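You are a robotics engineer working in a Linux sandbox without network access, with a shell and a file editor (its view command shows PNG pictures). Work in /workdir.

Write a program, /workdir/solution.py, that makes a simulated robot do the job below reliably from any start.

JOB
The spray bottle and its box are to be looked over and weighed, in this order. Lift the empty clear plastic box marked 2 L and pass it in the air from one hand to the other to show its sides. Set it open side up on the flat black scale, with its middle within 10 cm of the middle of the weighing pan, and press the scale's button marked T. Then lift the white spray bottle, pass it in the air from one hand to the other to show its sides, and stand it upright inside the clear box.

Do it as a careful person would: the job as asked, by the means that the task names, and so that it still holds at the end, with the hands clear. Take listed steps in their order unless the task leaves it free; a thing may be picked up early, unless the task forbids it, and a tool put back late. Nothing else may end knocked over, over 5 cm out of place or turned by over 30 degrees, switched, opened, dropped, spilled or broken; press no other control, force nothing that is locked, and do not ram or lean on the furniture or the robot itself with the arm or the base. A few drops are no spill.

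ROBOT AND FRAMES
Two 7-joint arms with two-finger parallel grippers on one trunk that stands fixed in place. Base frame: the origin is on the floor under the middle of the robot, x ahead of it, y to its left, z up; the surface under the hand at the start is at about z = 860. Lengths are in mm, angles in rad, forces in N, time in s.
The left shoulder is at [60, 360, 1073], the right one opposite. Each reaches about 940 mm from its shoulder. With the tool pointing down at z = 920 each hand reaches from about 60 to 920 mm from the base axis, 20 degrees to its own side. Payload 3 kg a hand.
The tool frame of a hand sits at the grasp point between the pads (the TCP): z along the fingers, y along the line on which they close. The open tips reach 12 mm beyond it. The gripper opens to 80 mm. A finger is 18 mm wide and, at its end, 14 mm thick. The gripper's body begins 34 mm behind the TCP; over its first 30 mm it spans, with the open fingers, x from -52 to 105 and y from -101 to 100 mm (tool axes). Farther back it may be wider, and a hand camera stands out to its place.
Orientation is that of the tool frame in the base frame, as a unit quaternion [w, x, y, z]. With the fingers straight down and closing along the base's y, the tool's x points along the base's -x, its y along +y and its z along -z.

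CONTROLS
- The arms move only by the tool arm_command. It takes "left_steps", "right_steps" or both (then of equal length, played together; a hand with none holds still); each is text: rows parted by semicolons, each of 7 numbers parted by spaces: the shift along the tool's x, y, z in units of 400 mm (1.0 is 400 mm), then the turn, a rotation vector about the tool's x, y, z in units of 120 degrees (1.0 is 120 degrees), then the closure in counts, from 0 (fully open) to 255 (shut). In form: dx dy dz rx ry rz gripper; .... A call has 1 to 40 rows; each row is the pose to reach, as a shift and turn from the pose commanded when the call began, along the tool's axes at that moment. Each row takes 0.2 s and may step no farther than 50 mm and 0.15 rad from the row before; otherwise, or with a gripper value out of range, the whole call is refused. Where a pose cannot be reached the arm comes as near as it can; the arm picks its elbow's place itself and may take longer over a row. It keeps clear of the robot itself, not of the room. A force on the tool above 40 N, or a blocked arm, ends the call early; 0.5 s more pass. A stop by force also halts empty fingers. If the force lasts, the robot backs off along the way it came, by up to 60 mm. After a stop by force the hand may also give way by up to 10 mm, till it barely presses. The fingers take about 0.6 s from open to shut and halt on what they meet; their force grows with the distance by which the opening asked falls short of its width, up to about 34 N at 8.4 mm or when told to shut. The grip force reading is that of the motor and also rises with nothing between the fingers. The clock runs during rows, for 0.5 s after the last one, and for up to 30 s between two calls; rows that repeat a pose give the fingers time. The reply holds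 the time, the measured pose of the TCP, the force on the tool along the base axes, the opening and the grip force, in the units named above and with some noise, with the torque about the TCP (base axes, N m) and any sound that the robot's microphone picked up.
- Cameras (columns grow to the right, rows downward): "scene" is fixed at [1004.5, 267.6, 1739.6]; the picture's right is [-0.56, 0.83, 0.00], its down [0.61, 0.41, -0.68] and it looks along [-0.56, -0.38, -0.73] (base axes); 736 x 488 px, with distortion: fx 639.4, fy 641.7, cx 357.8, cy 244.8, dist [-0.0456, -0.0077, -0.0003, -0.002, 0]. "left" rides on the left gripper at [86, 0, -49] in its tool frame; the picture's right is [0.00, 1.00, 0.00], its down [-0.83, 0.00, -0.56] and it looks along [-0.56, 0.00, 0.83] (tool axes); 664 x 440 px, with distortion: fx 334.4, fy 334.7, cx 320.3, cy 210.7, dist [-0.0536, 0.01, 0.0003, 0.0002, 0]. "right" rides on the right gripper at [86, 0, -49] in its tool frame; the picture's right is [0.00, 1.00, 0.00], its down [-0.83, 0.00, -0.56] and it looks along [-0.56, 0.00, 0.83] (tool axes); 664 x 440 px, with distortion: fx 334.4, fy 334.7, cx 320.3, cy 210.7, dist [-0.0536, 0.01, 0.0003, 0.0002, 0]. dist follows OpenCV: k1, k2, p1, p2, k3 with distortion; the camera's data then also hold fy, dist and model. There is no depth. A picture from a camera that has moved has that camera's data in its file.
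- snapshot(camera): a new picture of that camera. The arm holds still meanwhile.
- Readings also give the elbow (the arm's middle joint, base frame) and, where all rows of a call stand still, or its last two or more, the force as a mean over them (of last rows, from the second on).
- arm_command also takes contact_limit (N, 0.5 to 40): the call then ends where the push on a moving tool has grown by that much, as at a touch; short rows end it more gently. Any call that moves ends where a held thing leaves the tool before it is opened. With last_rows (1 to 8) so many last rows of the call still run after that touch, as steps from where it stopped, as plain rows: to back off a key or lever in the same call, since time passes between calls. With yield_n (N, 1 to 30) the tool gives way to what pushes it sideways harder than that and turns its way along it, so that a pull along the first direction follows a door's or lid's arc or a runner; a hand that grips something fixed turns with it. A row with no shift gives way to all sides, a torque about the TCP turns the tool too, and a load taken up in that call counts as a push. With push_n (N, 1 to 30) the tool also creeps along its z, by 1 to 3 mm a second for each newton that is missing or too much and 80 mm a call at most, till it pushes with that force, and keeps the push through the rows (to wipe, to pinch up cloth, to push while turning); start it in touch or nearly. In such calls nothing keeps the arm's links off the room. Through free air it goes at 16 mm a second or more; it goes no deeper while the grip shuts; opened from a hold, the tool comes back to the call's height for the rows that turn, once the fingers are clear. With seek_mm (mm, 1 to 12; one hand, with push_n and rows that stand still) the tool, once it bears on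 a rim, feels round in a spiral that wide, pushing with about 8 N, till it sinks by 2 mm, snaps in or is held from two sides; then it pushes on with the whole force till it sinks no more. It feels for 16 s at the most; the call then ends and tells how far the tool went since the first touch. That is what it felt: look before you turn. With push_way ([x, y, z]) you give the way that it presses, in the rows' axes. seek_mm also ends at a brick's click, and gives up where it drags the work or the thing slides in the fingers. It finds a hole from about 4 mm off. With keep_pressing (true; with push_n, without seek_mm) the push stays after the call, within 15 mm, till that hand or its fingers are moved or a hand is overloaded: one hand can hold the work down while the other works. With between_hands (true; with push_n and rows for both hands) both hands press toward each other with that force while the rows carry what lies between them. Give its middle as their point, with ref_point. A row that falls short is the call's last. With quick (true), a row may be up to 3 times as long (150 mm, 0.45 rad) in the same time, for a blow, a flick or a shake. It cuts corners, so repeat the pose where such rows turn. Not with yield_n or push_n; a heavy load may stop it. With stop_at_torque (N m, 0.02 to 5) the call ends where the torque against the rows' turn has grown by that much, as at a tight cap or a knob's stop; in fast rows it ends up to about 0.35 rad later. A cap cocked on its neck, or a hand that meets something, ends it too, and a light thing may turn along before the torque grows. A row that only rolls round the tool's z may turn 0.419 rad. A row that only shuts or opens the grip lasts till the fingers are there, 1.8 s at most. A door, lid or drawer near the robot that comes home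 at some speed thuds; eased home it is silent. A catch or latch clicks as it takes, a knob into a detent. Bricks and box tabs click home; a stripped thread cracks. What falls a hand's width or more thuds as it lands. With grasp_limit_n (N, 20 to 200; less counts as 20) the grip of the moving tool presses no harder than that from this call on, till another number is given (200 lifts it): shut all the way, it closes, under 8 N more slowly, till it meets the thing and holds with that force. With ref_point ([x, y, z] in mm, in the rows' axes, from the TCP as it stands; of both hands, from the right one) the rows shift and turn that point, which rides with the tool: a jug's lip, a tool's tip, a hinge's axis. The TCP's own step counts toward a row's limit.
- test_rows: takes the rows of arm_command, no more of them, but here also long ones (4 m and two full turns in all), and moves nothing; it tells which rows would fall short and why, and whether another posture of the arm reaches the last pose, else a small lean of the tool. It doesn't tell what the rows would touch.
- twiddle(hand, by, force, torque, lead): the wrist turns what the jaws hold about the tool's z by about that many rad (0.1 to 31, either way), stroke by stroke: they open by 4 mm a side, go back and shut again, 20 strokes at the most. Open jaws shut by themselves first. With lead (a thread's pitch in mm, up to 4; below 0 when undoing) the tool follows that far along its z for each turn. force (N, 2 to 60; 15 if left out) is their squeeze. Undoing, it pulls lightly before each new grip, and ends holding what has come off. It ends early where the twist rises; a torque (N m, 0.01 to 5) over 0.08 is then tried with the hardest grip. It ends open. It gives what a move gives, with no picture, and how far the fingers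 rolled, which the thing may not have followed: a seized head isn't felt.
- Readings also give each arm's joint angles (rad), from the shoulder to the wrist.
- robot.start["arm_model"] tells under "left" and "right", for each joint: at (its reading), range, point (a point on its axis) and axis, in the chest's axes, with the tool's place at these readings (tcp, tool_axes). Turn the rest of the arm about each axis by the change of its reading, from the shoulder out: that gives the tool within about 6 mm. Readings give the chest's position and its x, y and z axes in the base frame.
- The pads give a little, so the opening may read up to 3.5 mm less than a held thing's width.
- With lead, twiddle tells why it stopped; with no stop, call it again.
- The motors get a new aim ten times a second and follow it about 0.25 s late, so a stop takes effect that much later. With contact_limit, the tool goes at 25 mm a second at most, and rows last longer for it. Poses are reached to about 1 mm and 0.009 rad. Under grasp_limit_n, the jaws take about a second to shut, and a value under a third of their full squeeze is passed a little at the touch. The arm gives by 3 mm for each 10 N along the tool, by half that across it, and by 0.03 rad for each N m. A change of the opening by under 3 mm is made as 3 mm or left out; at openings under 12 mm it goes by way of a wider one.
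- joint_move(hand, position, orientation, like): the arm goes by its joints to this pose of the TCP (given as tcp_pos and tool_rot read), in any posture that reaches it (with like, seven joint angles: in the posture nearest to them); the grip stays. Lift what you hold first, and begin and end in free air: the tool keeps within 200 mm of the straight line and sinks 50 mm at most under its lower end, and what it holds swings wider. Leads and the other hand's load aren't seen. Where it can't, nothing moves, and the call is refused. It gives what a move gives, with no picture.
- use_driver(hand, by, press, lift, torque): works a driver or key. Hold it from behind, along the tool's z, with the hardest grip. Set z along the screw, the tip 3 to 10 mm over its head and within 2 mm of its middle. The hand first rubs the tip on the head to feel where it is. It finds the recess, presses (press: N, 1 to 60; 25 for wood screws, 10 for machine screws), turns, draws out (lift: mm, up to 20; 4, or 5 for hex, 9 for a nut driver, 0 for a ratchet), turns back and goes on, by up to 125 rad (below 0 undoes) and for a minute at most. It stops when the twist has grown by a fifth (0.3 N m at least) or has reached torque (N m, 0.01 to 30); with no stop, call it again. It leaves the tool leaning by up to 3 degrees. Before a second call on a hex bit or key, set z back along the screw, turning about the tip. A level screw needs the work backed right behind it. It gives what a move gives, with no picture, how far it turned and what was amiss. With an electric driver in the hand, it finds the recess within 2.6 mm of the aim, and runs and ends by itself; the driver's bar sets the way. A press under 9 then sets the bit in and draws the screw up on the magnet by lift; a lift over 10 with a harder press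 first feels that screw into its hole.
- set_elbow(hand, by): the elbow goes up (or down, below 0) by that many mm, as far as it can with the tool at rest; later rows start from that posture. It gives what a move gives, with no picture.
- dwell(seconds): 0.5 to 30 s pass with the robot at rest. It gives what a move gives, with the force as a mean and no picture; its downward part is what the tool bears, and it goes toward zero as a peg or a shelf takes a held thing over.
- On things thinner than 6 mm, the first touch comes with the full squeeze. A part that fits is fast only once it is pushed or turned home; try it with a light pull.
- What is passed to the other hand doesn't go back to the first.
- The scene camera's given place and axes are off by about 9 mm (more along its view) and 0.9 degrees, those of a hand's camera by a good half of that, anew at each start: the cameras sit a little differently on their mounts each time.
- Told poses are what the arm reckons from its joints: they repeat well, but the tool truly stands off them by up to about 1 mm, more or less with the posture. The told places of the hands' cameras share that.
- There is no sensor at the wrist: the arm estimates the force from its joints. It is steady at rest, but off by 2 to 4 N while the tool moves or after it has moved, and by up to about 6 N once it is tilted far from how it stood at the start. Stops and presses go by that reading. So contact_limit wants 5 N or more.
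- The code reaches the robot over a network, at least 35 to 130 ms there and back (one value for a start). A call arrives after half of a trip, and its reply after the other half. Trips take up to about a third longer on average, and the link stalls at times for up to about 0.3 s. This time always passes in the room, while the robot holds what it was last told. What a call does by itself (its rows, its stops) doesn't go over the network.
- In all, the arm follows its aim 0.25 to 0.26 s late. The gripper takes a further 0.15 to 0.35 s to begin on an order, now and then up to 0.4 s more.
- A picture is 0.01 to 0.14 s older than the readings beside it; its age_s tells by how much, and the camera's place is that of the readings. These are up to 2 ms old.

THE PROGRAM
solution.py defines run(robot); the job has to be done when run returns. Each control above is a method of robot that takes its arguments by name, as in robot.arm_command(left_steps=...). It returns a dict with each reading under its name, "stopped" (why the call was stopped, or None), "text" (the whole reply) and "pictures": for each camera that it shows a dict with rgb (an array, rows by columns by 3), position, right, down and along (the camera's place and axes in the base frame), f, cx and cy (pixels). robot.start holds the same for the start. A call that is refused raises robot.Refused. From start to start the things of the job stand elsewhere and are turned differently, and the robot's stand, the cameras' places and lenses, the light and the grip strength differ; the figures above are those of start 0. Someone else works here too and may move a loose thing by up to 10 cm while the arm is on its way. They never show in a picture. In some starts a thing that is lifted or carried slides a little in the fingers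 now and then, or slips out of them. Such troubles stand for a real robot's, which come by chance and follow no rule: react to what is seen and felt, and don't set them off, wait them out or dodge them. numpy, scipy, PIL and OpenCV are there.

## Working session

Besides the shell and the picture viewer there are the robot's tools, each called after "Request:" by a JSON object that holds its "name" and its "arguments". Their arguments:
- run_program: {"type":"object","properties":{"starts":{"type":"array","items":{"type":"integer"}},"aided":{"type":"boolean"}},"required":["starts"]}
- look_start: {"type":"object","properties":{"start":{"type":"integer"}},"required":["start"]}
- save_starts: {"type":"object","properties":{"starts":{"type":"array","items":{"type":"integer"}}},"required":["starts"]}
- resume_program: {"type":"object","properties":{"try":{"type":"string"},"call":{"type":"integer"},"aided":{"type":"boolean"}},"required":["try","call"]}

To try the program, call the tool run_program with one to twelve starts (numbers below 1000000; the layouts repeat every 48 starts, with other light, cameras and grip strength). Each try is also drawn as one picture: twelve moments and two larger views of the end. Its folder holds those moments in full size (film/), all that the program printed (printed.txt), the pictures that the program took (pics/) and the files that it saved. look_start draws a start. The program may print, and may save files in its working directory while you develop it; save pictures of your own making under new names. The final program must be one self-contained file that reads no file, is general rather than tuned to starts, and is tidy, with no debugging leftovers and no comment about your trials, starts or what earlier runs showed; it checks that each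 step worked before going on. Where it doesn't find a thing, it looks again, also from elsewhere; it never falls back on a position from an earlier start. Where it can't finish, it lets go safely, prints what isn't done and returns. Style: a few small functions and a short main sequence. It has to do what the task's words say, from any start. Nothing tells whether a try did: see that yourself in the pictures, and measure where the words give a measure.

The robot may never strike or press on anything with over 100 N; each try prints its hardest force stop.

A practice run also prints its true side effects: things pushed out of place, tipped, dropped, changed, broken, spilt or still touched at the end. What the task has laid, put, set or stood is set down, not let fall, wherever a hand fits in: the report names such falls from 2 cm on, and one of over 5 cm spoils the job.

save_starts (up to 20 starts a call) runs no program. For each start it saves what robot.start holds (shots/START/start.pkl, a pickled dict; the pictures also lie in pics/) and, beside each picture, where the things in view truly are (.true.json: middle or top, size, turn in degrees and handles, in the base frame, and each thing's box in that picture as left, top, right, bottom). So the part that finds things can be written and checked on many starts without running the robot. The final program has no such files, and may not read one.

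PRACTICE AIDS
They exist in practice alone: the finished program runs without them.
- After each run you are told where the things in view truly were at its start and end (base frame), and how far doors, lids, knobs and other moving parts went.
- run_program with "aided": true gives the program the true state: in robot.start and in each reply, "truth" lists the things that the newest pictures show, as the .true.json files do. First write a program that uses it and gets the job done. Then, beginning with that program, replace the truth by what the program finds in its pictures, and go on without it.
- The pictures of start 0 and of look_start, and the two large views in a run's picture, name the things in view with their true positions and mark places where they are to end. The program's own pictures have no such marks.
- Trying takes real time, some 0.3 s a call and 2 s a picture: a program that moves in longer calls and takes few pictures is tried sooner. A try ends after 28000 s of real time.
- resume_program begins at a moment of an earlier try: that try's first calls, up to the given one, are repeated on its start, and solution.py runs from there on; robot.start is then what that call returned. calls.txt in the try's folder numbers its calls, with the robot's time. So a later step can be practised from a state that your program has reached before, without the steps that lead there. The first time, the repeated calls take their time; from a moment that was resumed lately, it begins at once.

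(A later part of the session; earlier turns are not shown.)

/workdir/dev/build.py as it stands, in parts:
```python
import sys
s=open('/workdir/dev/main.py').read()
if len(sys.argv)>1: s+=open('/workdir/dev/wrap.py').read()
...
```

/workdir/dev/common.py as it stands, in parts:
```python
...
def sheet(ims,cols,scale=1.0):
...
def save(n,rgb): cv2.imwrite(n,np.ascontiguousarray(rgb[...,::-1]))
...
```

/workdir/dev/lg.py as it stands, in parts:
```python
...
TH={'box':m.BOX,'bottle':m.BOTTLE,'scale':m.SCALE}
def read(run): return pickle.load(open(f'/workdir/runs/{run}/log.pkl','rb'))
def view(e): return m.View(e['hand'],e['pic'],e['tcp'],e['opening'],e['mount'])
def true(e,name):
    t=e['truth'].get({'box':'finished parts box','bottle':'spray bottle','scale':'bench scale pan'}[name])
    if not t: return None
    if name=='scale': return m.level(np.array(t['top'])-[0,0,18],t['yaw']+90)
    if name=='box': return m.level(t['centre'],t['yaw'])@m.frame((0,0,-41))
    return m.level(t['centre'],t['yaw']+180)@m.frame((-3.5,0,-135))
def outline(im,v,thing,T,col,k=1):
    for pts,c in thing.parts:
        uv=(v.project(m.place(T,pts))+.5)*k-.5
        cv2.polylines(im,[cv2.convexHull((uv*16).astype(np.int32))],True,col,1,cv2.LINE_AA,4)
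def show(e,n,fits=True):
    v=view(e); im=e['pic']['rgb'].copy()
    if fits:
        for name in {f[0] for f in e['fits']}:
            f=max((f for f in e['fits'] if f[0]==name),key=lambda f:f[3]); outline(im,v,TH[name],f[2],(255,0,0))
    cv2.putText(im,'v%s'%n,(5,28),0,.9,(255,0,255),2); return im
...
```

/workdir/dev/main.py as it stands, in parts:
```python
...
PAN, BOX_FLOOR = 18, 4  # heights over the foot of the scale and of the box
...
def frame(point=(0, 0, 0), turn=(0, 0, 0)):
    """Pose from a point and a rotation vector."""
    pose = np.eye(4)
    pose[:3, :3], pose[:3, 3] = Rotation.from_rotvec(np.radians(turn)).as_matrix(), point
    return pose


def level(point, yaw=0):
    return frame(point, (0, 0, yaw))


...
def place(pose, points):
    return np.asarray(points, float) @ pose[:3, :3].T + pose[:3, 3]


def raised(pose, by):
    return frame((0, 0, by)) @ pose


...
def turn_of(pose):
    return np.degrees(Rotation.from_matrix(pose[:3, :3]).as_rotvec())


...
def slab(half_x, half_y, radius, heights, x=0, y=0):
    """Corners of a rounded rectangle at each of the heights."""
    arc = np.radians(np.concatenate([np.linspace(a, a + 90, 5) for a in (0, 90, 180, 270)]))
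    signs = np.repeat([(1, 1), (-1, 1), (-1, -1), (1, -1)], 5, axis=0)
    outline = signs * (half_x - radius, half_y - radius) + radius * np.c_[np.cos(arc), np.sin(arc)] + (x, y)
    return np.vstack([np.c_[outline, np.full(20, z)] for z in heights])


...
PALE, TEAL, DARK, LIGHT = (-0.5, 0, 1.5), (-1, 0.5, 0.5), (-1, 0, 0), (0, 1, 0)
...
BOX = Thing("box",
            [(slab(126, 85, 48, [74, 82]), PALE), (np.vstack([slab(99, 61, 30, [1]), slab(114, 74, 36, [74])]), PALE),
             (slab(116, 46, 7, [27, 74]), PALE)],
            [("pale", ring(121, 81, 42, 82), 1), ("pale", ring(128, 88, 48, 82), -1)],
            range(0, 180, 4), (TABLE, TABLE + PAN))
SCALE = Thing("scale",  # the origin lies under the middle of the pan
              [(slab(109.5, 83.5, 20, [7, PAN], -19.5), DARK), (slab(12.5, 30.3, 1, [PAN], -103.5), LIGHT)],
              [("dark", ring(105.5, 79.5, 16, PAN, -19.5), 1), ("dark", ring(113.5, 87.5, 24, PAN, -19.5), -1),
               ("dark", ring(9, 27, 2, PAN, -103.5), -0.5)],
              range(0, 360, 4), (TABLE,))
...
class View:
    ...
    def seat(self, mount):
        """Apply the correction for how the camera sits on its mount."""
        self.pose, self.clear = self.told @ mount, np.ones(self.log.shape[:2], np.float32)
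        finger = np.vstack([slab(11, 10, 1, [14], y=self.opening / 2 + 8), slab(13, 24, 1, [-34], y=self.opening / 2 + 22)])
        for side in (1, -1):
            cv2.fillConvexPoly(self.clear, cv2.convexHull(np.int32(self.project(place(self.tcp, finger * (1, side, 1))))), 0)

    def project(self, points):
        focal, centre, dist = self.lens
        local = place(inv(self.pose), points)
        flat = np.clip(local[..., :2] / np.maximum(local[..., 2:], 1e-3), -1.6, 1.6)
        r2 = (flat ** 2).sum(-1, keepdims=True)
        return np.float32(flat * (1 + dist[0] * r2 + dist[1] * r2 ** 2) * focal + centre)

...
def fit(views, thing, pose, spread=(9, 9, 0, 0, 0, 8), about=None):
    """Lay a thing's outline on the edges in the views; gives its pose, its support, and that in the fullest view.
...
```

```bash
cd /workdir && python3 dev/lg.py 015_start57 9 10 11 12 13 14 && grep -n -m60 -E "STEP|FIT|DETECT|Trouble" runs/015_start57/printed.txt | cut -c1-170 | head -40
```

```text
1:STEP survey
12:DETECT v7 scale (833 -148 860 y0 t0.0) ['0.71/0.71', '0.65/0.65', '0.30/0.22', '0.27/0.20'] true [833.0, -150.0, 878.0]
13:DETECT v7 box (544 80 860 y71 t0.0) ['0.54/0.64', '0.21/0.36', '0.35/0.17', '0.17/0.20'] true [545.0, 81.0, 901.0] y71.0 t0
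14:DETECT v7 bottle (461 -159 860 y111 t0.0) ['0.45/0.47', '0.69/0.78', '0.69/0.78', '0.45/0.46'] true [459.0, -155.0, 995.0] y-70.0 t0
15:STEP clear_way
17:FIT v8 bottle (461 -159 860 y111 t0.0) -> (461 -159 860 y110 t0.0) q0.66/0.66 true [459.0, -155.0, 995.0] y-70.0 t0 ERR [ 0.8 -1.2  0. ]
19:FIT v9 bottle (461 -159 860 y110 t0.0) -> (461 -160 860 y110 t0.0) q0.68/0.68 true [459.0, -155.0, 995.0] y-70.0 t0 ERR [ 1.  -1.5  0. ]
21:FIT v10 bottle (461 -160 860 y110 t0.0) -> (461 -159 860 y110 t0.0) q0.64/0.64 true [459.0, -155.0, 995.0] y-70.0 t0 ERR [ 0.4 -0.5  0. ]
31:FIT v11 bottle (573 -548 860 y-110 t0.0) -> (572 -547 860 y-111 t0.0) q0.78/0.78 true [571.0, -552.0, 995.0] y70.0 t0 ERR [-0.4  1.5 -0. ]
33:STEP pass_box
35:FIT v12 box (544 80 860 y71 t0.0) -> (543 83 860 y71 t0.0) q0.57/0.45 true [545.0, 81.0, 901.0] y71.0 t0 ERR [-2.2  1.7  0. ]
37:FIT v13 box (543 83 860 y71 t0.0) -> (555 86 860 y81 t0.0) q0.21/0.13 true [545.0, 81.0, 901.0] y71.0 t0 ERR [10.4  4.7  0. ]
38:DETECT v13 box None ['0.21/0.13', '0.20/0.14', '0.14/0.09', '0.11/0.08', '0.18/0.18', '0.18/0.15', '0.17/0.12', '0.21/0.09', '0.10/0.07'] true [545.0, 81.0, 901.0] y71
44:DETECT v14 box (544 81 860 y72 t0.0) ['0.64/0.64', '0.24/0.24', '0.26/0.20', '0.21/0.19', '0.36/0.36', '0.36/0.36', '0.28/0.28', '0.14/0.14'] true [545.0, 81.0, 901.0]
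46:FIT v15 box (544 81 860 y72 t0.0) -> (543 83 860 y70 t0.0) q0.58/0.41 true [545.0, 81.0, 901.0] y71.0 t0 ERR [-2.5  1.7  0. ]
48:FIT v16 box (543 83 860 y70 t0.0) -> (556 83 860 y82 t0.0) q0.20/0.12 true [545.0, 81.0, 901.0] y71.0 t0 ERR [10.7  2.2  0. ]
49:DETECT v16 box None ['0.20/0.12', '0.12/0.08', '0.20/0.15', '0.11/0.10', '0.19/0.06', '0.17/0.13', '0.16/0.14', '0.16/0.11', '0.21/0.10'] true [545.0, 81.0, 901.0] y71
55:DETECT v17 box (544 81 860 y72 t0.0) ['0.64/0.64', '0.18/0.18', '0.20/0.20', '0.31/0.31', '0.36/0.35', '0.35/0.35', '0.29/0.29', '0.10/0.10'] true [545.0, 81.0, 901.0]
57:FIT v18 box (544 81 860 y72 t0.0) -> (543 83 860 y71 t0.0) q0.58/0.46 true [545.0, 81.0, 901.0] y71.0 t0 ERR [-2.3  1.7  0. ]
59:FIT v19 box (543 83 860 y71 t0.0) -> (555 84 860 y81 t0.0) q0.22/0.14 true [545.0, 81.0, 901.0] y71.0 t0 ERR [ 9.9  3.5 -0. ]
60:DETECT v19 box None ['0.22/0.14', '0.20/0.15', '0.14/0.10', '0.18/0.18', '0.09/0.07', '0.19/0.13', '0.17/0.14', '0.19/0.09', '0.17/0.13'] true [545.0, 81.0, 901.0] y71
66:DETECT v20 box (544 81 860 y72 t0.0) ['0.64/0.64', '0.22/0.22', '0.21/0.20', '0.19/0.19', '0.35/0.35', '0.36/0.36', '0.29/0.29', '0.31/0.31'] true [545.0, 81.0, 901.0]
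68:FIT v21 box (544 81 860 y72 t0.0) -> (543 83 860 y71 t0.0) q0.58/0.43 true [545.0, 81.0, 901.0] y71.0 t0 ERR [-2.2  1.9  0. ]
70:FIT v22 box (543 83 860 y71 t0.0) -> (556 83 860 y81 t0.0) q0.19/0.12 true [545.0, 81.0, 901.0] y71.0 t0 ERR [10.6  2.2  0. ]
71:DETECT v22 box None ['0.19/0.12', '0.19/0.14', '0.15/0.10', '0.18/0.18', '0.10/0.10', '0.18/0.13', '0.17/0.14', '0.20/0.10', '0.17/0.13'] true [545.0, 81.0, 901.0] y71
77:DETECT v23 box (543 81 860 y72 t0.0) ['0.64/0.64', '0.23/0.23', '0.20/0.18', '0.19/0.19', '0.36/0.35', '0.36/0.36', '0.28/0.28', '0.09/0.09'] true [545.0, 81.0, 901.0]
78:Trouble while trying to pass the box from the left hand to the right: the box keeps being elsewhere than it was seen
80:STEP pass_box
82:FIT v24 box (543 81 860 y72 t0.0) -> (543 83 860 y70 t0.0) q0.58/0.46 true [545.0, 81.0, 901.0] y71.0 t0 ERR [-2.   1.7  0. ]
84:FIT v25 box (543 83 860 y70 t0.0) -> (555 84 860 y81 t0.0) q0.20/0.13 true [545.0, 81.0, 901.0] y71.0 t0 ERR [10.3  2.8 -0. ]
85:DETECT v25 box None ['0.20/0.13', '0.21/0.15', '0.21/0.15', '0.20/0.19', '0.09/0.08', '0.18/0.13', '0.15/0.13', '0.08/0.05', '0.18/0.13'] true [545.0, 81.0, 901.0] y71
91:DETECT v26 box (543 81 860 y72 t0.0) ['0.65/0.65', '0.19/0.19', '0.26/0.20', '0.21/0.19', '0.36/0.36', '0.36/0.36', '0.09/0.09', '0.29/0.29'] true [545.0, 81.0, 901.0]
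93:FIT v27 box (543 81 860 y72 t0.0) -> (542 83 860 y70 t0.0) q0.58/0.38 true [545.0, 81.0, 901.0] y71.0 t0 ERR [-2.7  1.8  0. ]
95:FIT v28 box (542 83 860 y70 t0.0) -> (555 85 860 y80 t0.0) q0.22/0.14 true [545.0, 81.0, 901.0] y71.0 t0 ERR [10.   4.2 -0. ]
96:DETECT v28 box None ['0.22/0.14', '0.21/0.15', '0.12/0.09', '0.11/0.10', '0.13/0.10', '0.17/0.12', '0.19/0.16', '0.21/0.10', '0.18/0.12'] true [545.0, 81.0, 901.0] y71
102:DETECT v29 box (544 81 860 y72 t0.0) ['0.64/0.64', '0.23/0.23', '0.25/0.19', '0.18/0.18', '0.35/0.34', '0.36/0.36', '0.27/0.27', '0.31/0.31'] true [545.0, 81.0, 901.0
104:FIT v30 box (544 81 860 y72 t0.0) -> (543 82 860 y71 t0.0) q0.57/0.45 true [545.0, 81.0, 901.0] y71.0 t0 ERR [-2.2  1.4  0. ]
106:FIT v31 box (543 82 860 y71 t0.0) -> (556 83 860 y82 t0.0) q0.19/0.12 true [545.0, 81.0, 901.0] y71.0 t0 ERR [10.8  2.3  0. ]
107:DETECT v31 box None ['0.19/0.12', '0.10/0.07', '0.20/0.14', '0.07/0.05', '0.17/0.17', '0.18/0.13', '0.18/0.15', '0.08/0.06', '0.28/0.08'] true [545.0, 81.0, 901.0] y7
113:DETECT v32 box (544 81 860 y72 t0.0) ['0.64/0.64', '0.24/0.24', '0.18/0.16', '0.20/0.20', '0.37/0.37', '0.35/0.35', '0.27/0.27', '0.16/0.16'] true [545.0, 81.0, 901.0
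```

View /workdir/out/a.png

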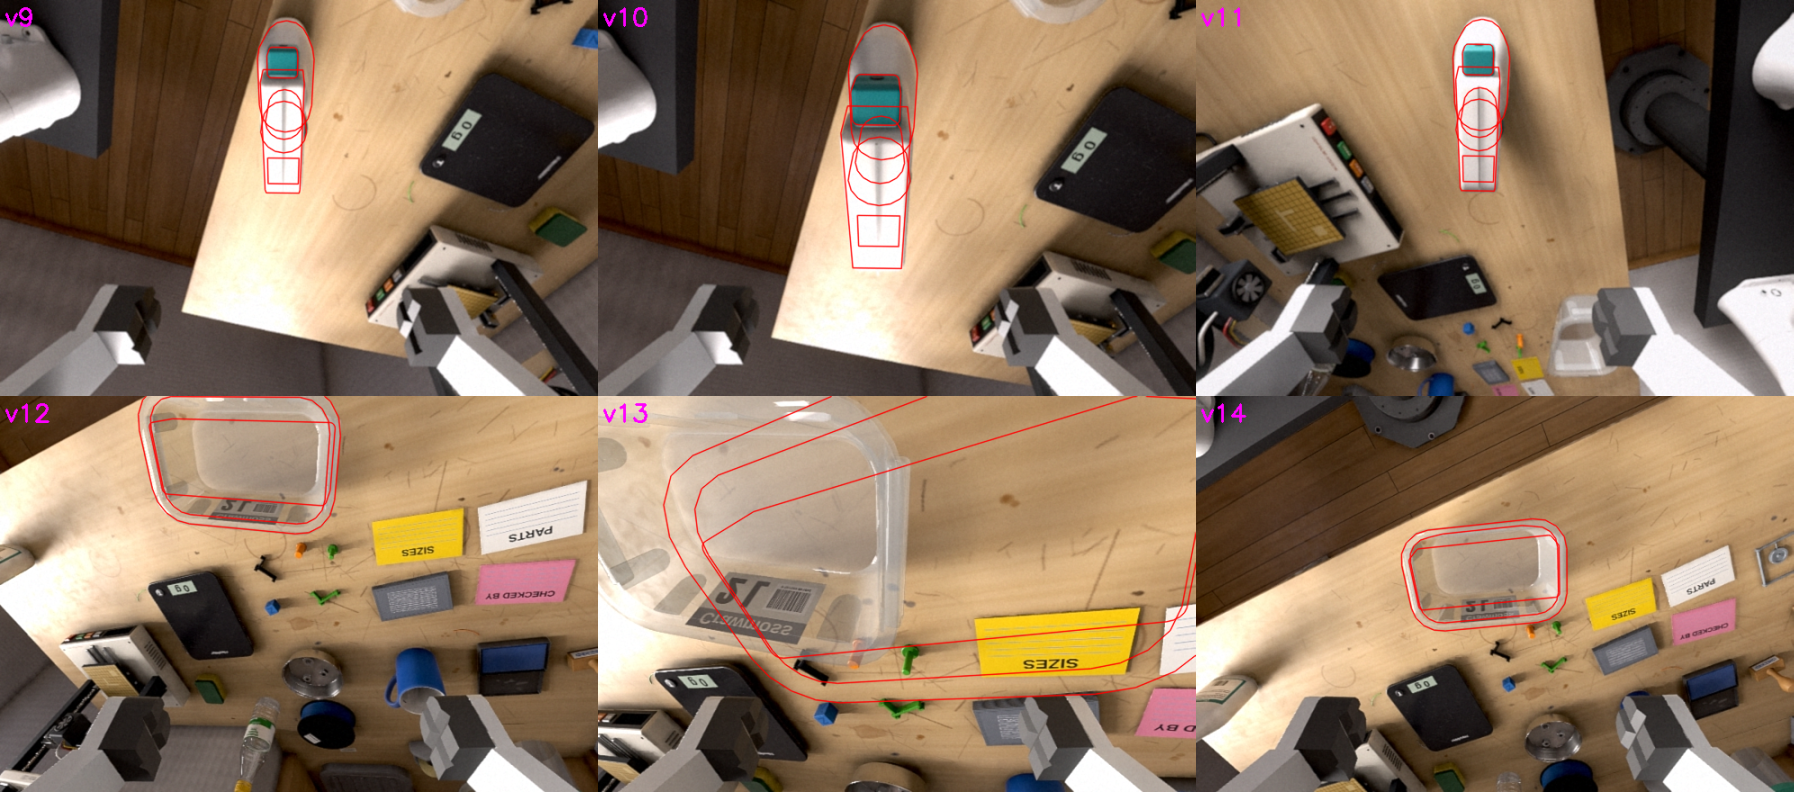

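```bash
cd /workdir && cat > dev/t13.py <<'E'
import sys; sys.path.insert(0,'/workdir/dev')
from lg import *
ims=[]
for a in sys.argv[1:]:
    run,n=a.split(':'); e=read(run)[int(n)]; v=view(e); T=true(e,'box')
    im=e['pic']['rgb'].copy(); im2=np.uint8(np.clip((v.log@np.float32(m.PALE)-4.4)*160,0,255)); im2=cv2.cvtColor(im2,cv2.COLOR_GRAY2RGB)
    outline(im,v,m.BOX,T,(0,255,0)); outline(im,v,m.BOX,e['fits'][0][2],(255,0,0))
    print(a,'true q',m.fit([v],m.BOX,T,(.1,.1,0,0,0,.1))[1:], 'from true',m.fit([v],m.BOX,T)[1:])
    ims+=[im,im2]
save('/workdir/out/a.png',sheet(ims,2,1.1))
E
python3 dev/t13.py 015_start57:13 015_start65:13
```

```text
015_start57:13 true q (np.float64(0.08816311356372003), np.float64(0.04236968894327381)) from true (np.float64(0.2108204390737491), np.float64(0.13225456514904507))
015_start65:13 true q (np.float64(0.3680760776939739), np.float64(0.1708301721339642)) from true (np.float64(0.3811815076581103), np.float64(0.17474955185064198))
```

View /workdir/out/a.png

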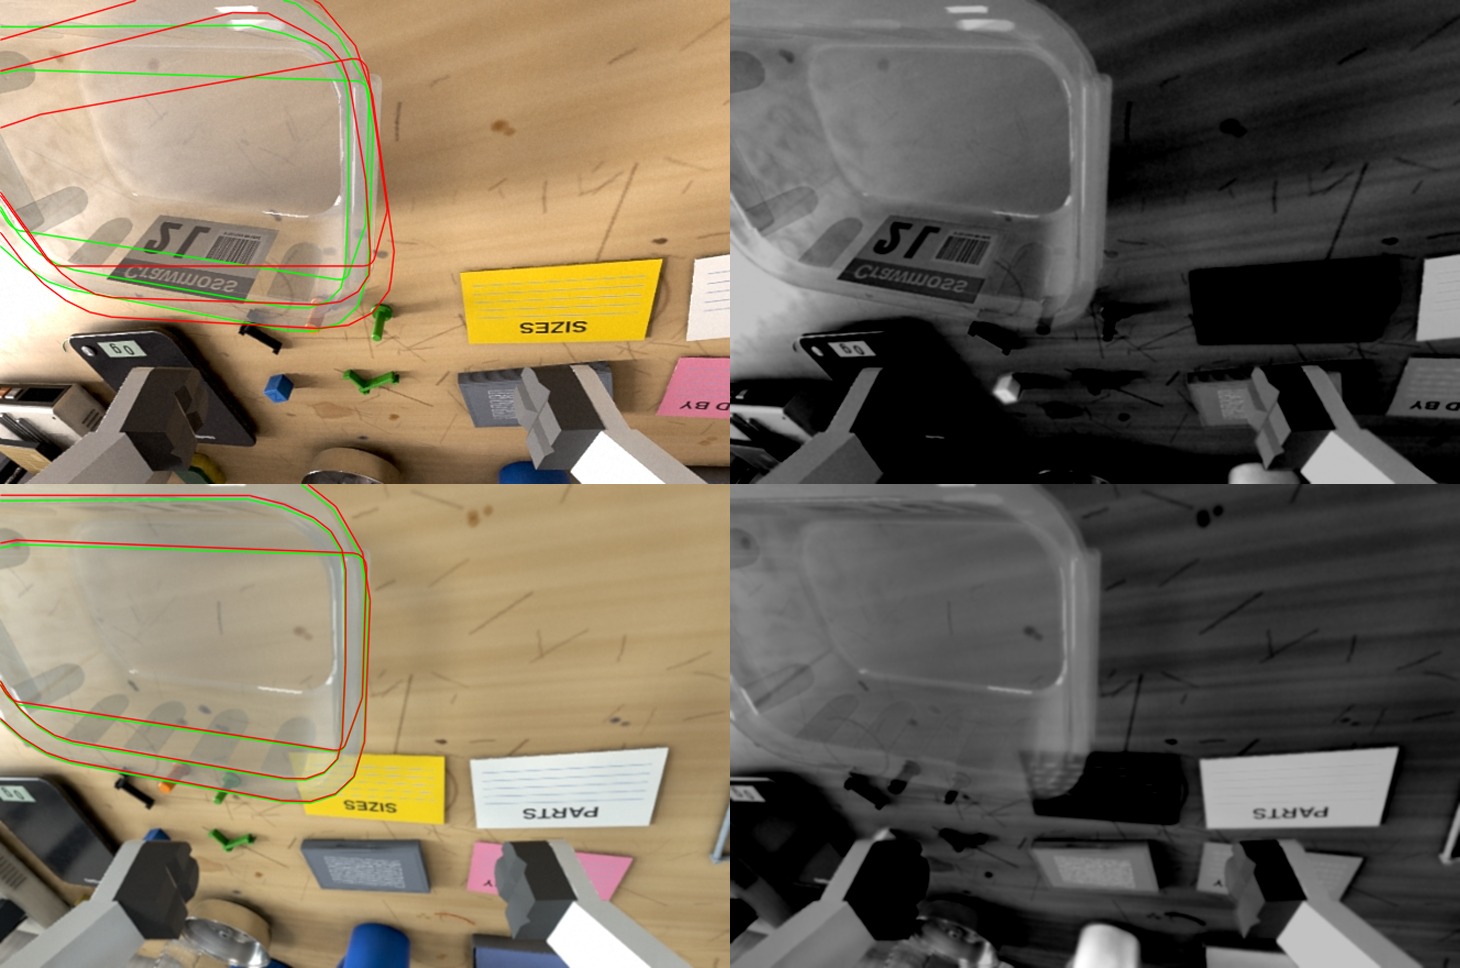

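```bash
cd /workdir && python3 dev/stat.py 014 015 | grep -v -E "^015_start(57|65|59)" | cut -c1-150 | grep -v -E "^pass_box +box +#([5-9]|[1-9][0-9])" | tail -40; cat dev/t11.py; grep -E "TOUCH" runs/014*/printed.txt runs/015*/printed.txt | awk '{print $(NF-1)}' | sort | uniq -c; sed -n 15,40p runs/015_start59/printed.txt | cut -c1-170
```

```text
014_start63 pass_box DETECT v14 box None ['0.17/0.06', '0.14/0.04', '0.19/0.08', '0.14/0.04', '0.14/0.03', '0.08/0.01', '0.42/0.03', '0.19/0.02', '0.1
014_start63 pass_box DETECT v15 box (577 165 860 y116 t0.0) ['0.65/0.65', '0.22/0.22', '0.19/0.19', '0.00/0.00', '0.41/0.41', '0.26/0.26', '0.23/0.23'
014_start90 pass_box DETECT v14 box None ['0.03/0.01', '0.12/0.07', '0.15/0.10', '0.06/0.04', '0.07/0.06', '0.35/0.05', '0.24/0.03', '0.16/0.02', '0.0
014_start90 pass_box DETECT v15 box (545 217 860 y156 t0.0) ['0.67/0.67', '0.23/0.23', '0.24/0.24', '0.00/0.00', '0.57/0.57', '0.32/0.28', '0.25/0.25'
clear_way    bottle #1 n18 qmed 0.80 qmin 0.66(57) emax 2.3(53)
clear_way    bottle #2 n18 qmed 0.80 qmin 0.68(57) emax 2.7(65)
clear_way    bottle #3 n18 qmed 0.73 qmin 0.48(63) emax 2.1(55)
clear_way    bottle #4 n17 qmed 0.82 qmin 0.70(63) emax 2.3(51)
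pass_box     box    #1 n31 qmed 0.66 qmin 0.51(58) emax 2.7(57)
pass_box     box    #2 n31 qmed 0.35 qmin 0.17(57) emax 11.2(57)
pass_box     box    #3 n31 qmed 0.56 qmin 0.03(90) emax 110.1(65)
pass_box     box    #4 n31 qmed 0.60 qmin 0.19(57) emax 12.1(57)
set_box      scale  #1 n15 qmed 0.76 qmin 0.73(51) emax 4.9(56)
set_box      box    #1 n15 qmed 0.56 qmin 0.49(63) emax 3.4(95)
set_box      box    #2 n15 qmed 0.65 qmin 0.62(90) emax 2.6(56)
press_tare   scale  #1 n15 qmed 0.47 qmin 0.37(61) emax 5.0(49)
press_tare   scale  #2 n15 qmed 0.51 qmin 0.44(61) emax 5.0(49)
pass_bottle  bottle #1 n15 qmed 0.71 qmin 0.69(55) emax 2.8(51)
pass_bottle  bottle #2 n15 qmed 0.74 qmin 0.69(53) emax 3.0(51)
pass_bottle  bottle #3 n15 qmed 0.69 qmin 0.67(58) emax 4.0(62)
pass_bottle  bottle #4 n15 qmed 0.52 qmin 0.49(63) emax 2.6(53)
stand_bottle box    #1 n15 qmed 0.71 qmin 0.67(61) emax 3.6(51)
stand_bottle bottle #1 n15 qmed 0.69 qmin 0.65(58) emax 2.3(90)
stand_bottle box    #2 n15 qmed 0.62 qmin 0.57(62) emax 3.2(62)
stand_bottle bottle #2 n15 qmed 0.71 qmin 0.66(56) emax 3.6(63)
check_end    bottle #1 n15 qmed 0.65 qmin 0.59(62) emax 2.9(51)
pass_bottle  bottle #5 n 1 qmed 0.66 qmin 0.66(53) emax 2.7(53)
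pass_bottle  bottle #6 n 1 qmed 0.64 qmin 0.64(53) emax 2.5(53)
# hold fits of the bottle over the box with different play
import sys; sys.path.insert(0,'/workdir/dev')
import numpy as np, main as m, lg
np.set_printoptions(suppress=True,precision=1,linewidth=200)
for s in (63,90,95,74,54):
    L=lg.read(f'012_start{s}')
    for n,e in enumerate(L):
        f=[f for f in e['fits'] if f[0]=='bottle' and f[5]]
        if e['step']!='stand_bottle' or not f: continue
        tcp=f[0][5][1]; v=lg.view(e); start=tcp@m.inv(m.HEAD_BACK.pose); t=e['truth']['spray bottle']
        out=[]
        for play in ((5,2,5,2,3,2),m.HEAD[1],np.multiply(m.HEAD[1],(3,1,3,1,4,1))):
            T,q,_=m.fit([v],m.BOTTLE,start,play,tcp); out+=[m.place(T,(3.5,0,135))-t['centre'],'%.2f'%q]
        print(s,n,*out)
     77 hand):
DETECT v7 bottle (527 -306 860 y-139 t0.0) ['0.73/0.82', '0.74/0.82', '0.73/0.82', '0.73/0.82'] true [524.0, -309.0, 995.0] y41.0 t0
STEP clear_way
  r 31.1 [ 527 -306 1270] e0/0.2 Fz 1.4 op 80.0 q 0.1 -0.3 0.0 1.9 0.0 1.6 -0.6  
FIT v8 bottle (527 -306 860 y-139 t0.0) -> (528 -306 860 y-140 t0.0) q0.81/0.81 true [524.0, -309.0, 995.0] y41.0 t0 ERR [1.4 1.1 0. ]
  r 32.8 [ 528 -307 1234] e1/0.3 Fz 1.2 op 80.0 q 0.1 -0.3 0.0 2.0 0.0 1.5 -0.6  
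FIT v9 bottle (528 -306 860 y-140 t0.0) -> (528 -306 860 y-140 t0.0) q0.83/0.83 true [524.0, -309.0, 995.0] y41.0 t0 ERR [1.6 1.  0. ]
  r 34.8 [ 527 -306 1169] e1/0.3 Fz 2.6 op 80.0 q 0.1 -0.3 0.0 2.1 0.0 1.3 -0.6  
FIT v10 bottle (528 -306 860 y-140 t0.0) -> (528 -306 860 y-140 t0.0) q0.83/0.83 true [524.0, -309.0, 995.0] y41.0 t0 ERR [1.4 0.8 0. ]
  r 37.9 [ 528 -306 1114] e0/0.3 Fz 1.6 op 80.0 q 0.1 -0.3 0.0 2.2 0.0 1.2 -0.6 14 
  r 40.1 [ 528 -306 1114] e0/0.3 Fz 1.6 op 24.2 q 0.1 -0.3 0.0 2.2 0.0 1.2 -0.6  
  r 42.3 [ 528 -306 1154] e0/0.3 Fz -7.4 op 23.8 q 0.1 -0.3 0.0 2.2 0.0 1.3 -0.6  
  r 45.4 [ 575 -550 1154] e1/0.4 Fz -7.6 op 23.8 q -0.1 -0.0 -0.3 1.9 -0.0 1.3 -1.6  
  r 47.0 [ 574 -548 1139] e1/0.4 Fz -6.1 op 23.8 q -0.1 -0.0 -0.3 1.9 -0.0 1.2 -1.6  
  r 48.7 [ 574 -549 1129] e27/0.4 Fz -2.6 op 23.8 q -0.1 -0.0 -0.3 2.0 -0.0 1.2 -1.6 6 stopped in row 6 (right hand): TOUCH
  r 50.1 [ 574 -549 1129] e27/0.2 Fz -3.7 op 23.8 q -0.1 -0.0 -0.3 2.0 -0.0 1.2 -1.6 9 stopped in row 4 (right hand): TOUCH
  r 52.1 [ 576 -548 1164] e1/0.3 Fz -6.5 op 23.8 q -0.1 -0.0 -0.3 1.9 -0.0 1.3 -1.6  
Trouble while trying to stand the bottle out of the way to the scale: something is in the way under the bottle
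  l 54.4 [ 440  369 1299] e1/0.4 Fz 0.0 op 80.0 q 0.1 -0.5 -0.1 2.0 -0.0 1.7 0.0  
STEP clear_way
  r 56.0 [ 577 -547 1164] e1/0.0 Fz -6.3 op 23.8 q -0.1 -0.0 -0.3 1.9 -0.0 1.3 -1.6  
  r 57.6 [ 576 -548 1154] e1/0.3 Fz -5.2 op 23.8 q -0.1 -0.0 -0.3 1.9 -0.0 1.3 -1.6  
  r 59.2 [ 576 -548 1139] e1/0.4 Fz -6.2 op 23.8 q -0.1 -0.0 -0.3 1.9 -0.0 1.2 -1.6  
  r 60.9 [ 576 -548 1129] e27/0.3 Fz -3.5 op 23.8 q -0.1 -0.0 -0.3 2.0 -0.0 1.2 -1.6 6 stopped in row 6 (right hand): TOUCH
  r 62.3 [ 576 -548 1129] e27/0.4 Fz -3.1 op 23.8 q -0.1 -0.0 -0.3 2.0 -0.0 1.2 -1.6 9 stopped in row 4 (right hand): TOUCH
  r 64.3 [ 575 -548 1164] e0/0.7 Fz -7.9 op 23.8 q -0.1 -0.1 -0.3 1.9 -0.0 1.3 -1.6  
Trouble while trying to stand the bottle out of the way to the scale: something is in the way under the bottle
```

```bash
cd /workdir && cat > dev/t14.py <<'E'
import sys; sys.path.insert(0,'/workdir/dev')
from lg import *
ims=[]
step=sys.argv[1]; k=int(sys.argv[2])
for run in sys.argv[3:]:
    L=read(run); ns=[n for n,e in enumerate(L) if e['step']==step]
    ims.append(show(L[ns[k]],run[-2:]+' %.2f'%L[ns[k]]['fits'][0][3]))
save('/workdir/out/a.png',sheet(ims,min(3,len(ims)),.9))
E
python3 dev/t14.py press_tare 0 015_start61 015_start49 015_start55 015_start62 015_start64 015_start50
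```

```text
(no output)
```

View /workdir/out/a.png

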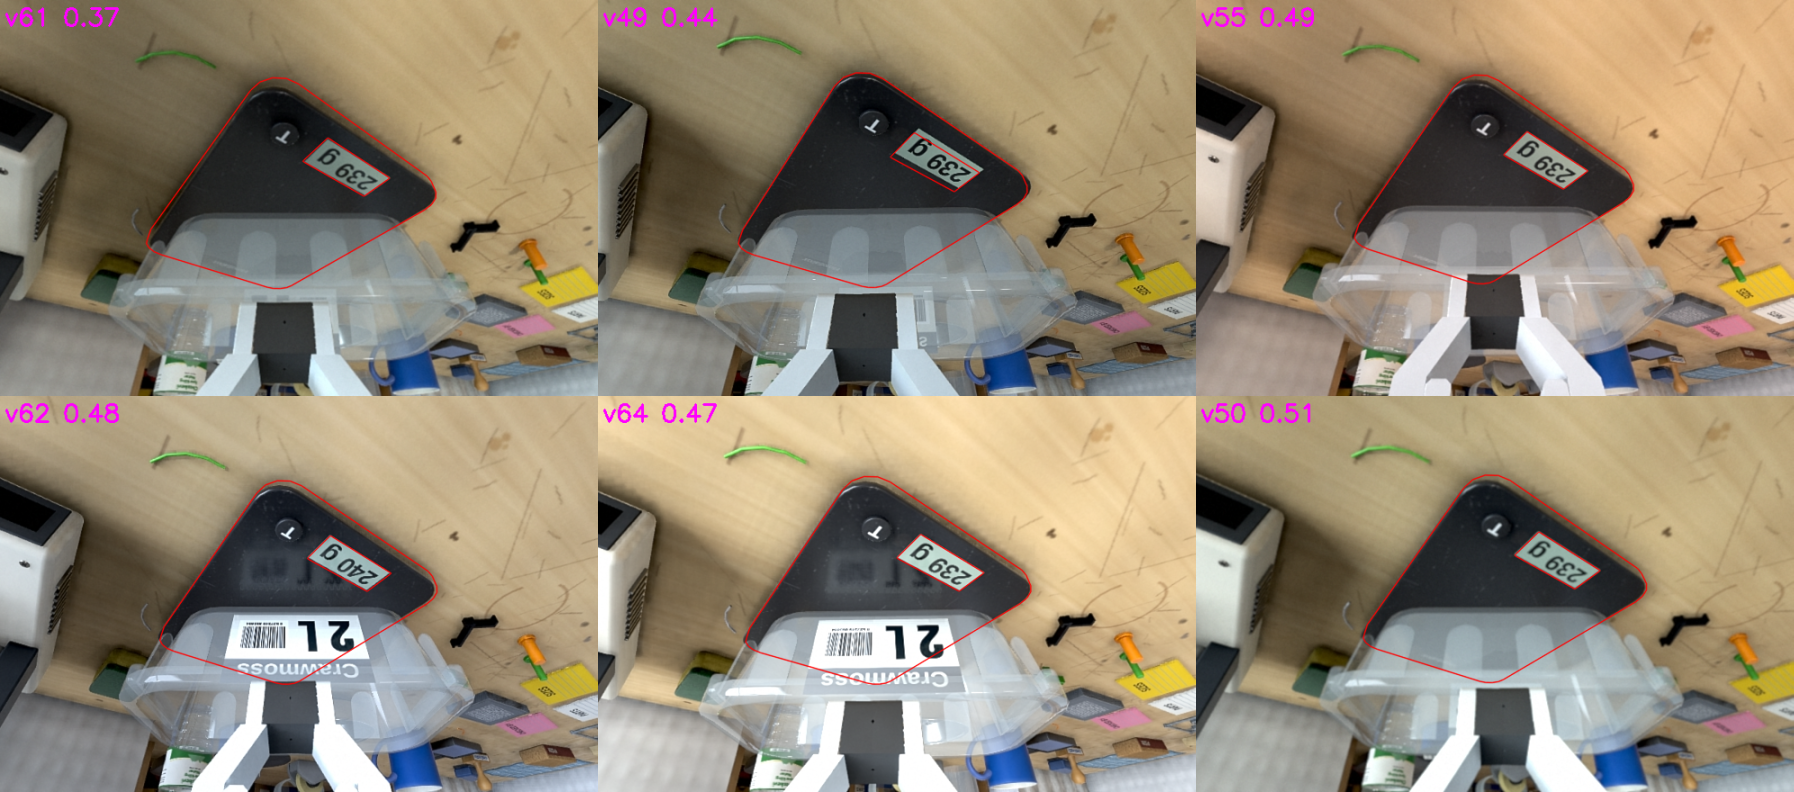

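```bash
cd /workdir && cp dev/main.py dev/main_v2.py && python3 - <<'E'
import re
s=open('dev/main.py').read()
old=s[s.index("        self.pose, self.clear = self.told @ mount"):s.index("    def project(self, points):")]
new='''        self.pose, self.clear = self.told @ mount, np.ones(self.log.shape[:2], np.float32)
        half = self.opening / 2
        finger = np.vstack([slab(11, 10, 1, [14], y=half + 8), slab(13, 24, 1, [-34], y=half + 22)])
        for side in (1, -1):
            self.hide(place(self.tcp, finger * (1, side, 1)))

    def hide(self, points):
        cv2.fillConvexPoly(self.clear, cv2.convexHull(np.int32(self.project(points))), 0)

'''
s=s.replace(old,new)
open('dev/main.py','w').write(s)
E
cat > dev/t15.py <<'E'
# scale model tuning
import sys,glob; sys.path.insert(0,'/workdir/dev')
from lg import *
np.set_printoptions(suppress=True,precision=2,linewidth=200)
V={'T':[],'far':[],'survey':[]}
for d in sorted(glob.glob('/workdir/runs/01[45]*')):
    L=read(d.split('/')[-1]); S=None
    for e in L:
        if true(e,'scale') is not None: S=true(e,'scale')
    sv=[view(e) for e in L[:8]]; V['survey'].append((sv,S))
    for e in L:
        if any(f[0]=='scale' for f in e['fits']) and e['step']!='survey':
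            v=view(e)
            if e['step']=='press_tare':
                B=S@m.level((5,28,18),125); v.hide(m.place(B,np.vstack([p for p,c in m.BOX.parts]))); V['T'].append(([v],S))
            else: V['far'].append(([v],S))
    del L
print({k:len(v) for k,v in V.items()})
def model(hx,hy,r,zl,inset,x0,dx=-103.5,dh=(12.5,30.3)):
    return m.SCALE._replace(parts=[(np.vstack([m.slab(hx,hy,r,[18],x0),m.slab(hx-inset,hy-inset,r,[zl],x0)]),m.DARK),(m.slab(*dh,1,[18],dx),m.LIGHT)])
for p in eval(sys.argv[1]):
    th=model(*p); out=[]
    for k,vs in V.items():
        r=[]
        for v,S in vs[:(6 if k=='survey' else 40)]:
            T,q,_=m.fit(v,th,S@m.level((2,-2,0),1)); r.append([q,*(m.place(T,m.BUTTON)-m.place(S,m.BUTTON))[:2]])
        r=np.array(r); out+=[k,'q %.2f/%.2f'%(np.median(r[:,0]),r[:,0].min()),r[:,1:].mean(0),np.abs(r[:,1:]).max(0),'|']
    print(p,*out,flush=True)
E
python3 dev/t15.py "[(109.5,83.5,20,7,0,-19.5),(109.5,83.5,20,14,0,-19.5),(109.5,83.5,20,7,3,-19.5),(109.5,83.5,20,17,0,-19.5),(109,83,22,12,0,-19.5)]"
```

```text
{'T': 30, 'far': 15, 'survey': 18}
(109.5, 83.5, 20, 7, 0, -19.5) T q 0.55/0.41 [0.19 0.51] [5.14 2.07] | far q 0.76/0.72 [1.94 1.79] [3.08 3.67] | survey q 0.65/0.60 [1.08 0.47] [2.43 1.47] |
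(109.5, 83.5, 20, 14, 0, -19.5) T q 0.72/0.66 [ 0.58 -0.19] [1.89 1.85] | far q 0.76/0.72 [1.31 3.7 ] [2.72 6.44] | survey q 0.61/0.57 [ 0.28 -0.03] [1.66 1.02] |
(109.5, 83.5, 20, 7, 3, -19.5) T q 0.72/0.67 [ 0.55 -0.62] [2.04 2.64] | far q 0.76/0.72 [1.21 2.87] [2.29 5.48] | survey q 0.63/0.58 [ 0.49 -0.2 ] [1.54 0.97] |
(109.5, 83.5, 20, 17, 0, -19.5) T q 0.72/0.67 [-0.43 -0.29] [2.15 2.48] | far q 0.76/0.72 [0.87 4.52] [2.33 7.15] | survey q 0.59/0.56 [-0.62 -0.11] [1.54 0.98] |
(109, 83, 22, 12, 0, -19.5) T q 0.72/0.60 [0.52 0.04] [1.95 2.37] | far q 0.76/0.73 [1.43 3.03] [2.78 5.52] | survey q 0.63/0.57 [0.59 0.01] [1.99 0.8 ] |
```

```bash
cd /workdir && python3 - <<'E'
s=open('dev/main.py').read()
s=s.replace("""[(slab(109.5, 83.5, 20, [7, PAN], -19.5), DARK), (slab(12.5, 30.3, 1, [PAN], -103.5), LIGHT)],""",
"""[(np.vstack([slab(106.5, 80.5, 20, [7], -19.5), slab(109.5, 83.5, 20, [PAN], -19.5)]), DARK),
               (slab(12.5, 30.3, 1, [PAN], -103.5), LIGHT)],""")
open('dev/main.py','w').write(s)
E
cat > dev/t16.py <<'E'
# hold fits with a wrong belief (slid / swung)
import sys,glob; sys.path.insert(0,'/workdir/dev')
from lg import *
import collections
np.set_printoptions(suppress=True,precision=1,linewidth=200)
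H=[]
for d in sorted(glob.glob('/workdir/runs/01[45]*'))[::2]:
    L=read(d.split('/')[-1])
    for e in L:
        f=[f for f in e['fits'] if f[5]]
        if f: H.append((e['step'],f[0][0],view(e),f[0][2],f[0][5][1],f[0][3]))
    del L
res=collections.defaultdict(list)
for step,name,v,T0,tcp,q0 in H:
    play=(m.WALL if name=='box' else m.HEAD)[1]
    for dz,sw in ((0,0),(15,0),(28,0),(10,8),(0,-12)):
        start=m.raised(tcp@m.frame(turn=(0,sw,0))@m.inv(tcp)@T0,dz)
        for k,sl in enumerate(eval(sys.argv[1])):
            T,q,_=m.fit([v],TH[name],start,np.multiply(play,sl),tcp)
            c=(0,0,41) if name=='box' else (0,0,254)
            res[(step,name,dz,sw,k)].append((m.norm(m.place(T,c)-m.place(T0,c)),m.norm(m.turn_of(m.inv(T)@T0)),q/q0))
last=None
for k in sorted(res):
    r=np.array(res[k])
    if k[:4]!=last: print(); print('%-12s %-6s dz%2d sw%3d'%k[:4],end=' '); last=k[:4]
    print('| e %.1f/%4.1f a %.1f/%4.1f q %.2f-%.2f'%(np.median(r[:,0]),r[:,0].max(),np.median(r[:,1]),r[:,1].max(),r[:,2].min(),r[:,2].max()),end=' ')
E
time python3 dev/t16.py "[1,(3,1,3,1,4,1),(4,1,4,1,2,1)]"
```

```text
pass_bottle  bottle dz 0 sw-12 | e 0.4/ 1.0 a 0.3/ 0.5 q 0.97-1.03 | e 0.3/ 1.1 a 0.1/ 0.2 q 0.99-1.02 | e 0.4/ 1.1 a 0.2/ 0.3 q 0.99-1.02 
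pass_bottle  bottle dz 0 sw  0 | e 0.2/ 0.9 a 0.2/ 0.2 q 0.98-1.02 | e 0.5/ 1.2 a 0.1/ 0.3 q 0.99-1.02 | e 0.3/ 1.1 a 0.1/ 0.3 q 0.99-1.02 
pass_bottle  bottle dz10 sw  8 | e 1.1/ 1.2 a 0.3/ 0.4 q 0.96-1.02 | e 0.3/ 1.2 a 0.2/ 0.3 q 0.99-1.02 | e 0.4/ 1.0 a 0.2/ 0.4 q 0.98-1.02 
pass_bottle  bottle dz15 sw  0 | e 1.2/ 1.9 a 0.2/ 0.2 q 0.96-1.02 | e 0.4/ 0.8 a 0.1/ 0.3 q 0.99-1.02 | e 0.5/ 1.1 a 0.1/ 0.3 q 0.98-1.03 
pass_bottle  bottle dz28 sw  0 | e 1.8/ 2.6 a 0.3/ 0.5 q 0.97-1.02 | e 0.5/ 1.2 a 0.1/ 0.3 q 0.97-1.02 | e 0.5/ 1.3 a 0.1/ 0.3 q 0.98-1.02 
pass_box     box    dz 0 sw-12 | e 0.5/ 1.4 a 1.5/ 1.8 q 1.00-1.01 | e 0.3/ 1.5 a 0.3/ 0.8 q 1.00-1.01 | e 0.5/ 1.3 a 0.6/ 0.9 q 1.00-1.01 
pass_box     box    dz 0 sw  0 | e 0.4/ 1.5 a 0.2/ 0.7 q 1.00-1.01 | e 0.3/ 1.5 a 0.2/ 0.8 q 1.00-1.01 | e 0.4/ 1.5 a 0.3/ 0.8 q 1.00-1.01 
pass_box     box    dz10 sw  8 | e 1.0/ 1.6 a 1.1/ 1.3 q 1.00-1.02 | e 0.5/ 1.6 a 0.3/ 0.7 q 1.00-1.01 | e 0.7/ 1.4 a 0.4/ 0.7 q 1.00-1.02 
pass_box     box    dz15 sw  0 | e 1.1/ 1.7 a 0.2/ 0.7 q 0.99-1.02 | e 0.9/ 1.5 a 0.4/ 0.7 q 1.00-1.01 | e 0.9/ 1.7 a 0.4/ 0.8 q 1.00-1.01 
pass_box     box    dz28 sw  0 | e 1.6/ 2.0 a 0.4/ 0.6 q 0.99-1.02 | e 1.3/ 1.9 a 0.6/ 0.9 q 1.00-1.01 | e 1.3/ 1.8 a 0.6/ 0.9 q 1.00-1.01 
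set_box      box    dz 0 sw-12 | e 1.3/ 1.5 a 0.6/ 0.8 q 0.99-1.11 | e 0.5/ 0.7 a 0.4/ 0.5 q 0.99-1.10 | e 0.5/ 1.1 a 0.2/ 0.7 q 0.98-1.10 
set_box      box    dz 0 sw  0 | e 0.3/ 0.8 a 0.3/ 0.4 q 0.98-1.11 | e 0.2/ 0.7 a 0.3/ 0.6 q 1.00-1.11 | e 0.5/ 0.6 a 0.3/ 0.6 q 0.98-1.11 
set_box      box    dz10 sw  8 | e 0.4/ 0.6 a 0.4/ 0.9 q 0.99-1.11 | e 0.5/ 0.8 a 0.3/ 0.7 q 0.99-1.11 | e 0.3/ 0.7 a 0.4/ 0.8 q 0.98-1.11 
set_box      box    dz15 sw  0 | e 1.0/ 1.7 a 1.0/ 1.6 q 0.97-1.11 | e 0.6/ 1.0 a 0.4/ 1.0 q 0.98-1.11 | e 0.5/ 0.8 a 0.5/ 0.8 q 0.98-1.11 
set_box      box    dz28 sw  0 | e 2.0/ 3.2 a 1.5/ 2.9 q 0.97-1.10 | e 0.6/ 0.9 a 0.7/ 1.2 q 1.00-1.11 | e 0.7/ 1.4 a 0.7/ 1.1 q 0.99-1.11 
stand_bottle bottle dz 0 sw-12 | e 0.4/ 0.9 a 0.2/ 0.9 q 1.00-1.01 | e 0.3/ 0.5 a 0.1/ 0.3 q 0.99-1.02 | e 0.4/ 0.6 a 0.1/ 0.2 q 1.00-1.01 
stand_bottle bottle dz 0 sw  0 | e 0.3/ 0.6 a 0.1/ 0.2 q 1.00-1.00 | e 0.3/ 0.7 a 0.1/ 0.4 q 1.00-1.02 | e 0.3/ 0.7 a 0.1/ 0.2 q 1.00-1.02 
stand_bottle bottle dz10 sw  8 | e 0.5/ 0.9 a 0.1/ 0.2 q 0.98-1.00 | e 0.3/ 0.6 a 0.1/ 0.3 q 0.99-1.01 | e 0.3/ 0.5 a 0.1/ 0.2 q 0.98-1.01 
stand_bottle bottle dz15 sw  0 | e 0.7/ 1.2 a 0.1/ 0.2 q 0.98-1.01 | e 0.3/ 0.4 a 0.1/ 0.2 q 0.99-1.01 | e 0.3/ 0.6 a 0.1/ 0.2 q 1.00-1.01 
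stand_bottle bottle dz28 sw  0 | e 1.2/ 1.4 a 0.2/ 0.3 q 0.96-1.00 | e 0.3/ 0.5 a 0.1/ 0.2 q 0.99-1.00 | e 0.3/ 0.4 a 0.1/ 0.2 q 1.00-1.00 
real	0m38.622s
user	1m16.039s
sys	0m0.220s
```

```bash
cd /workdir && cat > dev/t17.py <<'E'
import sys; sys.path.insert(0,'/workdir/dev')
from lg import *
ims=[]
for run in sys.argv[1:]:
    L=read(run)
    for e in L:
        f=[f for f in e['fits'] if f[0]=='bottle' and f[5]]
        if f:
            v=view(e); T=f[0][2]; c=v.project(m.place(T,(0,0,240))).astype(int); k=4
            im=cv2.resize(e['pic']['rgb'],None,fx=k,fy=k,interpolation=cv2.INTER_CUBIC)
            for z in (226,237,246,254,268):
                p=((v.project(m.place(T,[(-5,0,z),(5,0,z)]))+.5)*k).astype(int); cv2.line(im,tuple(p[0]),tuple(p[1]),(255,0,0),1)
            im=np.pad(im,((300,300),(300,300),(0,0)))
            ims.append(np.ascontiguousarray(im[c[1]*k:c[1]*k+600,c[0]*k:c[0]*k+600][::-1,::-1]))
save('/workdir/out/a.png',sheet(ims,3,1))
E
python3 dev/t17.py 015_start62; grep -E "STEP|FIT|DETECT|Trouble" runs/015_start53/printed.txt | grep -A9 pass_bottle | cut -c1-160
```

```text
STEP pass_bottle
FIT v21 bottle (526 -549 860 y-110 t0.0) -> (526 -549 860 y-110 t0.0) q0.72/0.56 true [524.0, -553.0, 995.0] y70.0 t0 ERR [0.9 0.5 0. ]
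FIT v22 bottle (526 -549 860 y-110 t0.0) -> (526 -550 860 y-110 t0.0) q0.69/0.56 true [524.0, -553.0, 995.0] y70.0 t0 ERR [ 0.8 -0.2  0. ]
FIT v23 bottle (526 -550 860 y-110 t0.0) -> (526 -549 860 y-110 t0.0) q0.72/0.58 true [524.0, -553.0, 995.0] y70.0 t0 ERR [ 0.9  0.8 -0. ]
FIT v24 bottle (492 -80 960 y-90 t0.4) -> (490 -110 937 y-90 t7.3) q0.65/0.65 true [491.0, -95.0, 1069.0] y90.0 t7 ERR [ 0.1 -0.8  2.6]
FIT v25 bottle (492 -82 960 y-90 t0.1) -> (492 -105 957 y-90 t5.2) q0.66/0.66 true [493.0, -97.0, 1089.0] y90.0 t5 ERR [-0.5  0.5  2.7]
FIT v26 bottle (492 -82 960 y-90 t0.3) -> (492 -106 959 y-90 t4.9) q0.64/0.64 true [493.0, -98.0, 1091.0] y90.0 t5 ERR [-0.8 -0.1  2.5]
STEP stand_bottle
FIT v27 box (791 -124 878 y124 t0.0) -> (792 -124 878 y125 t0.0) q0.71/0.71 true [792.0, -123.0, 919.0] y-55.0 t0 ERR [ 0.1 -1.1  0. ]
FIT v28 bottle (781 -109 1000 y-47 t0.3) -> (781 -109 998 y-47 t0.4) q0.70/0.70 true [782.0, -110.0, 1132.0] y133.0 t0 ERR [ 1.2 -1.3  1. ]
```

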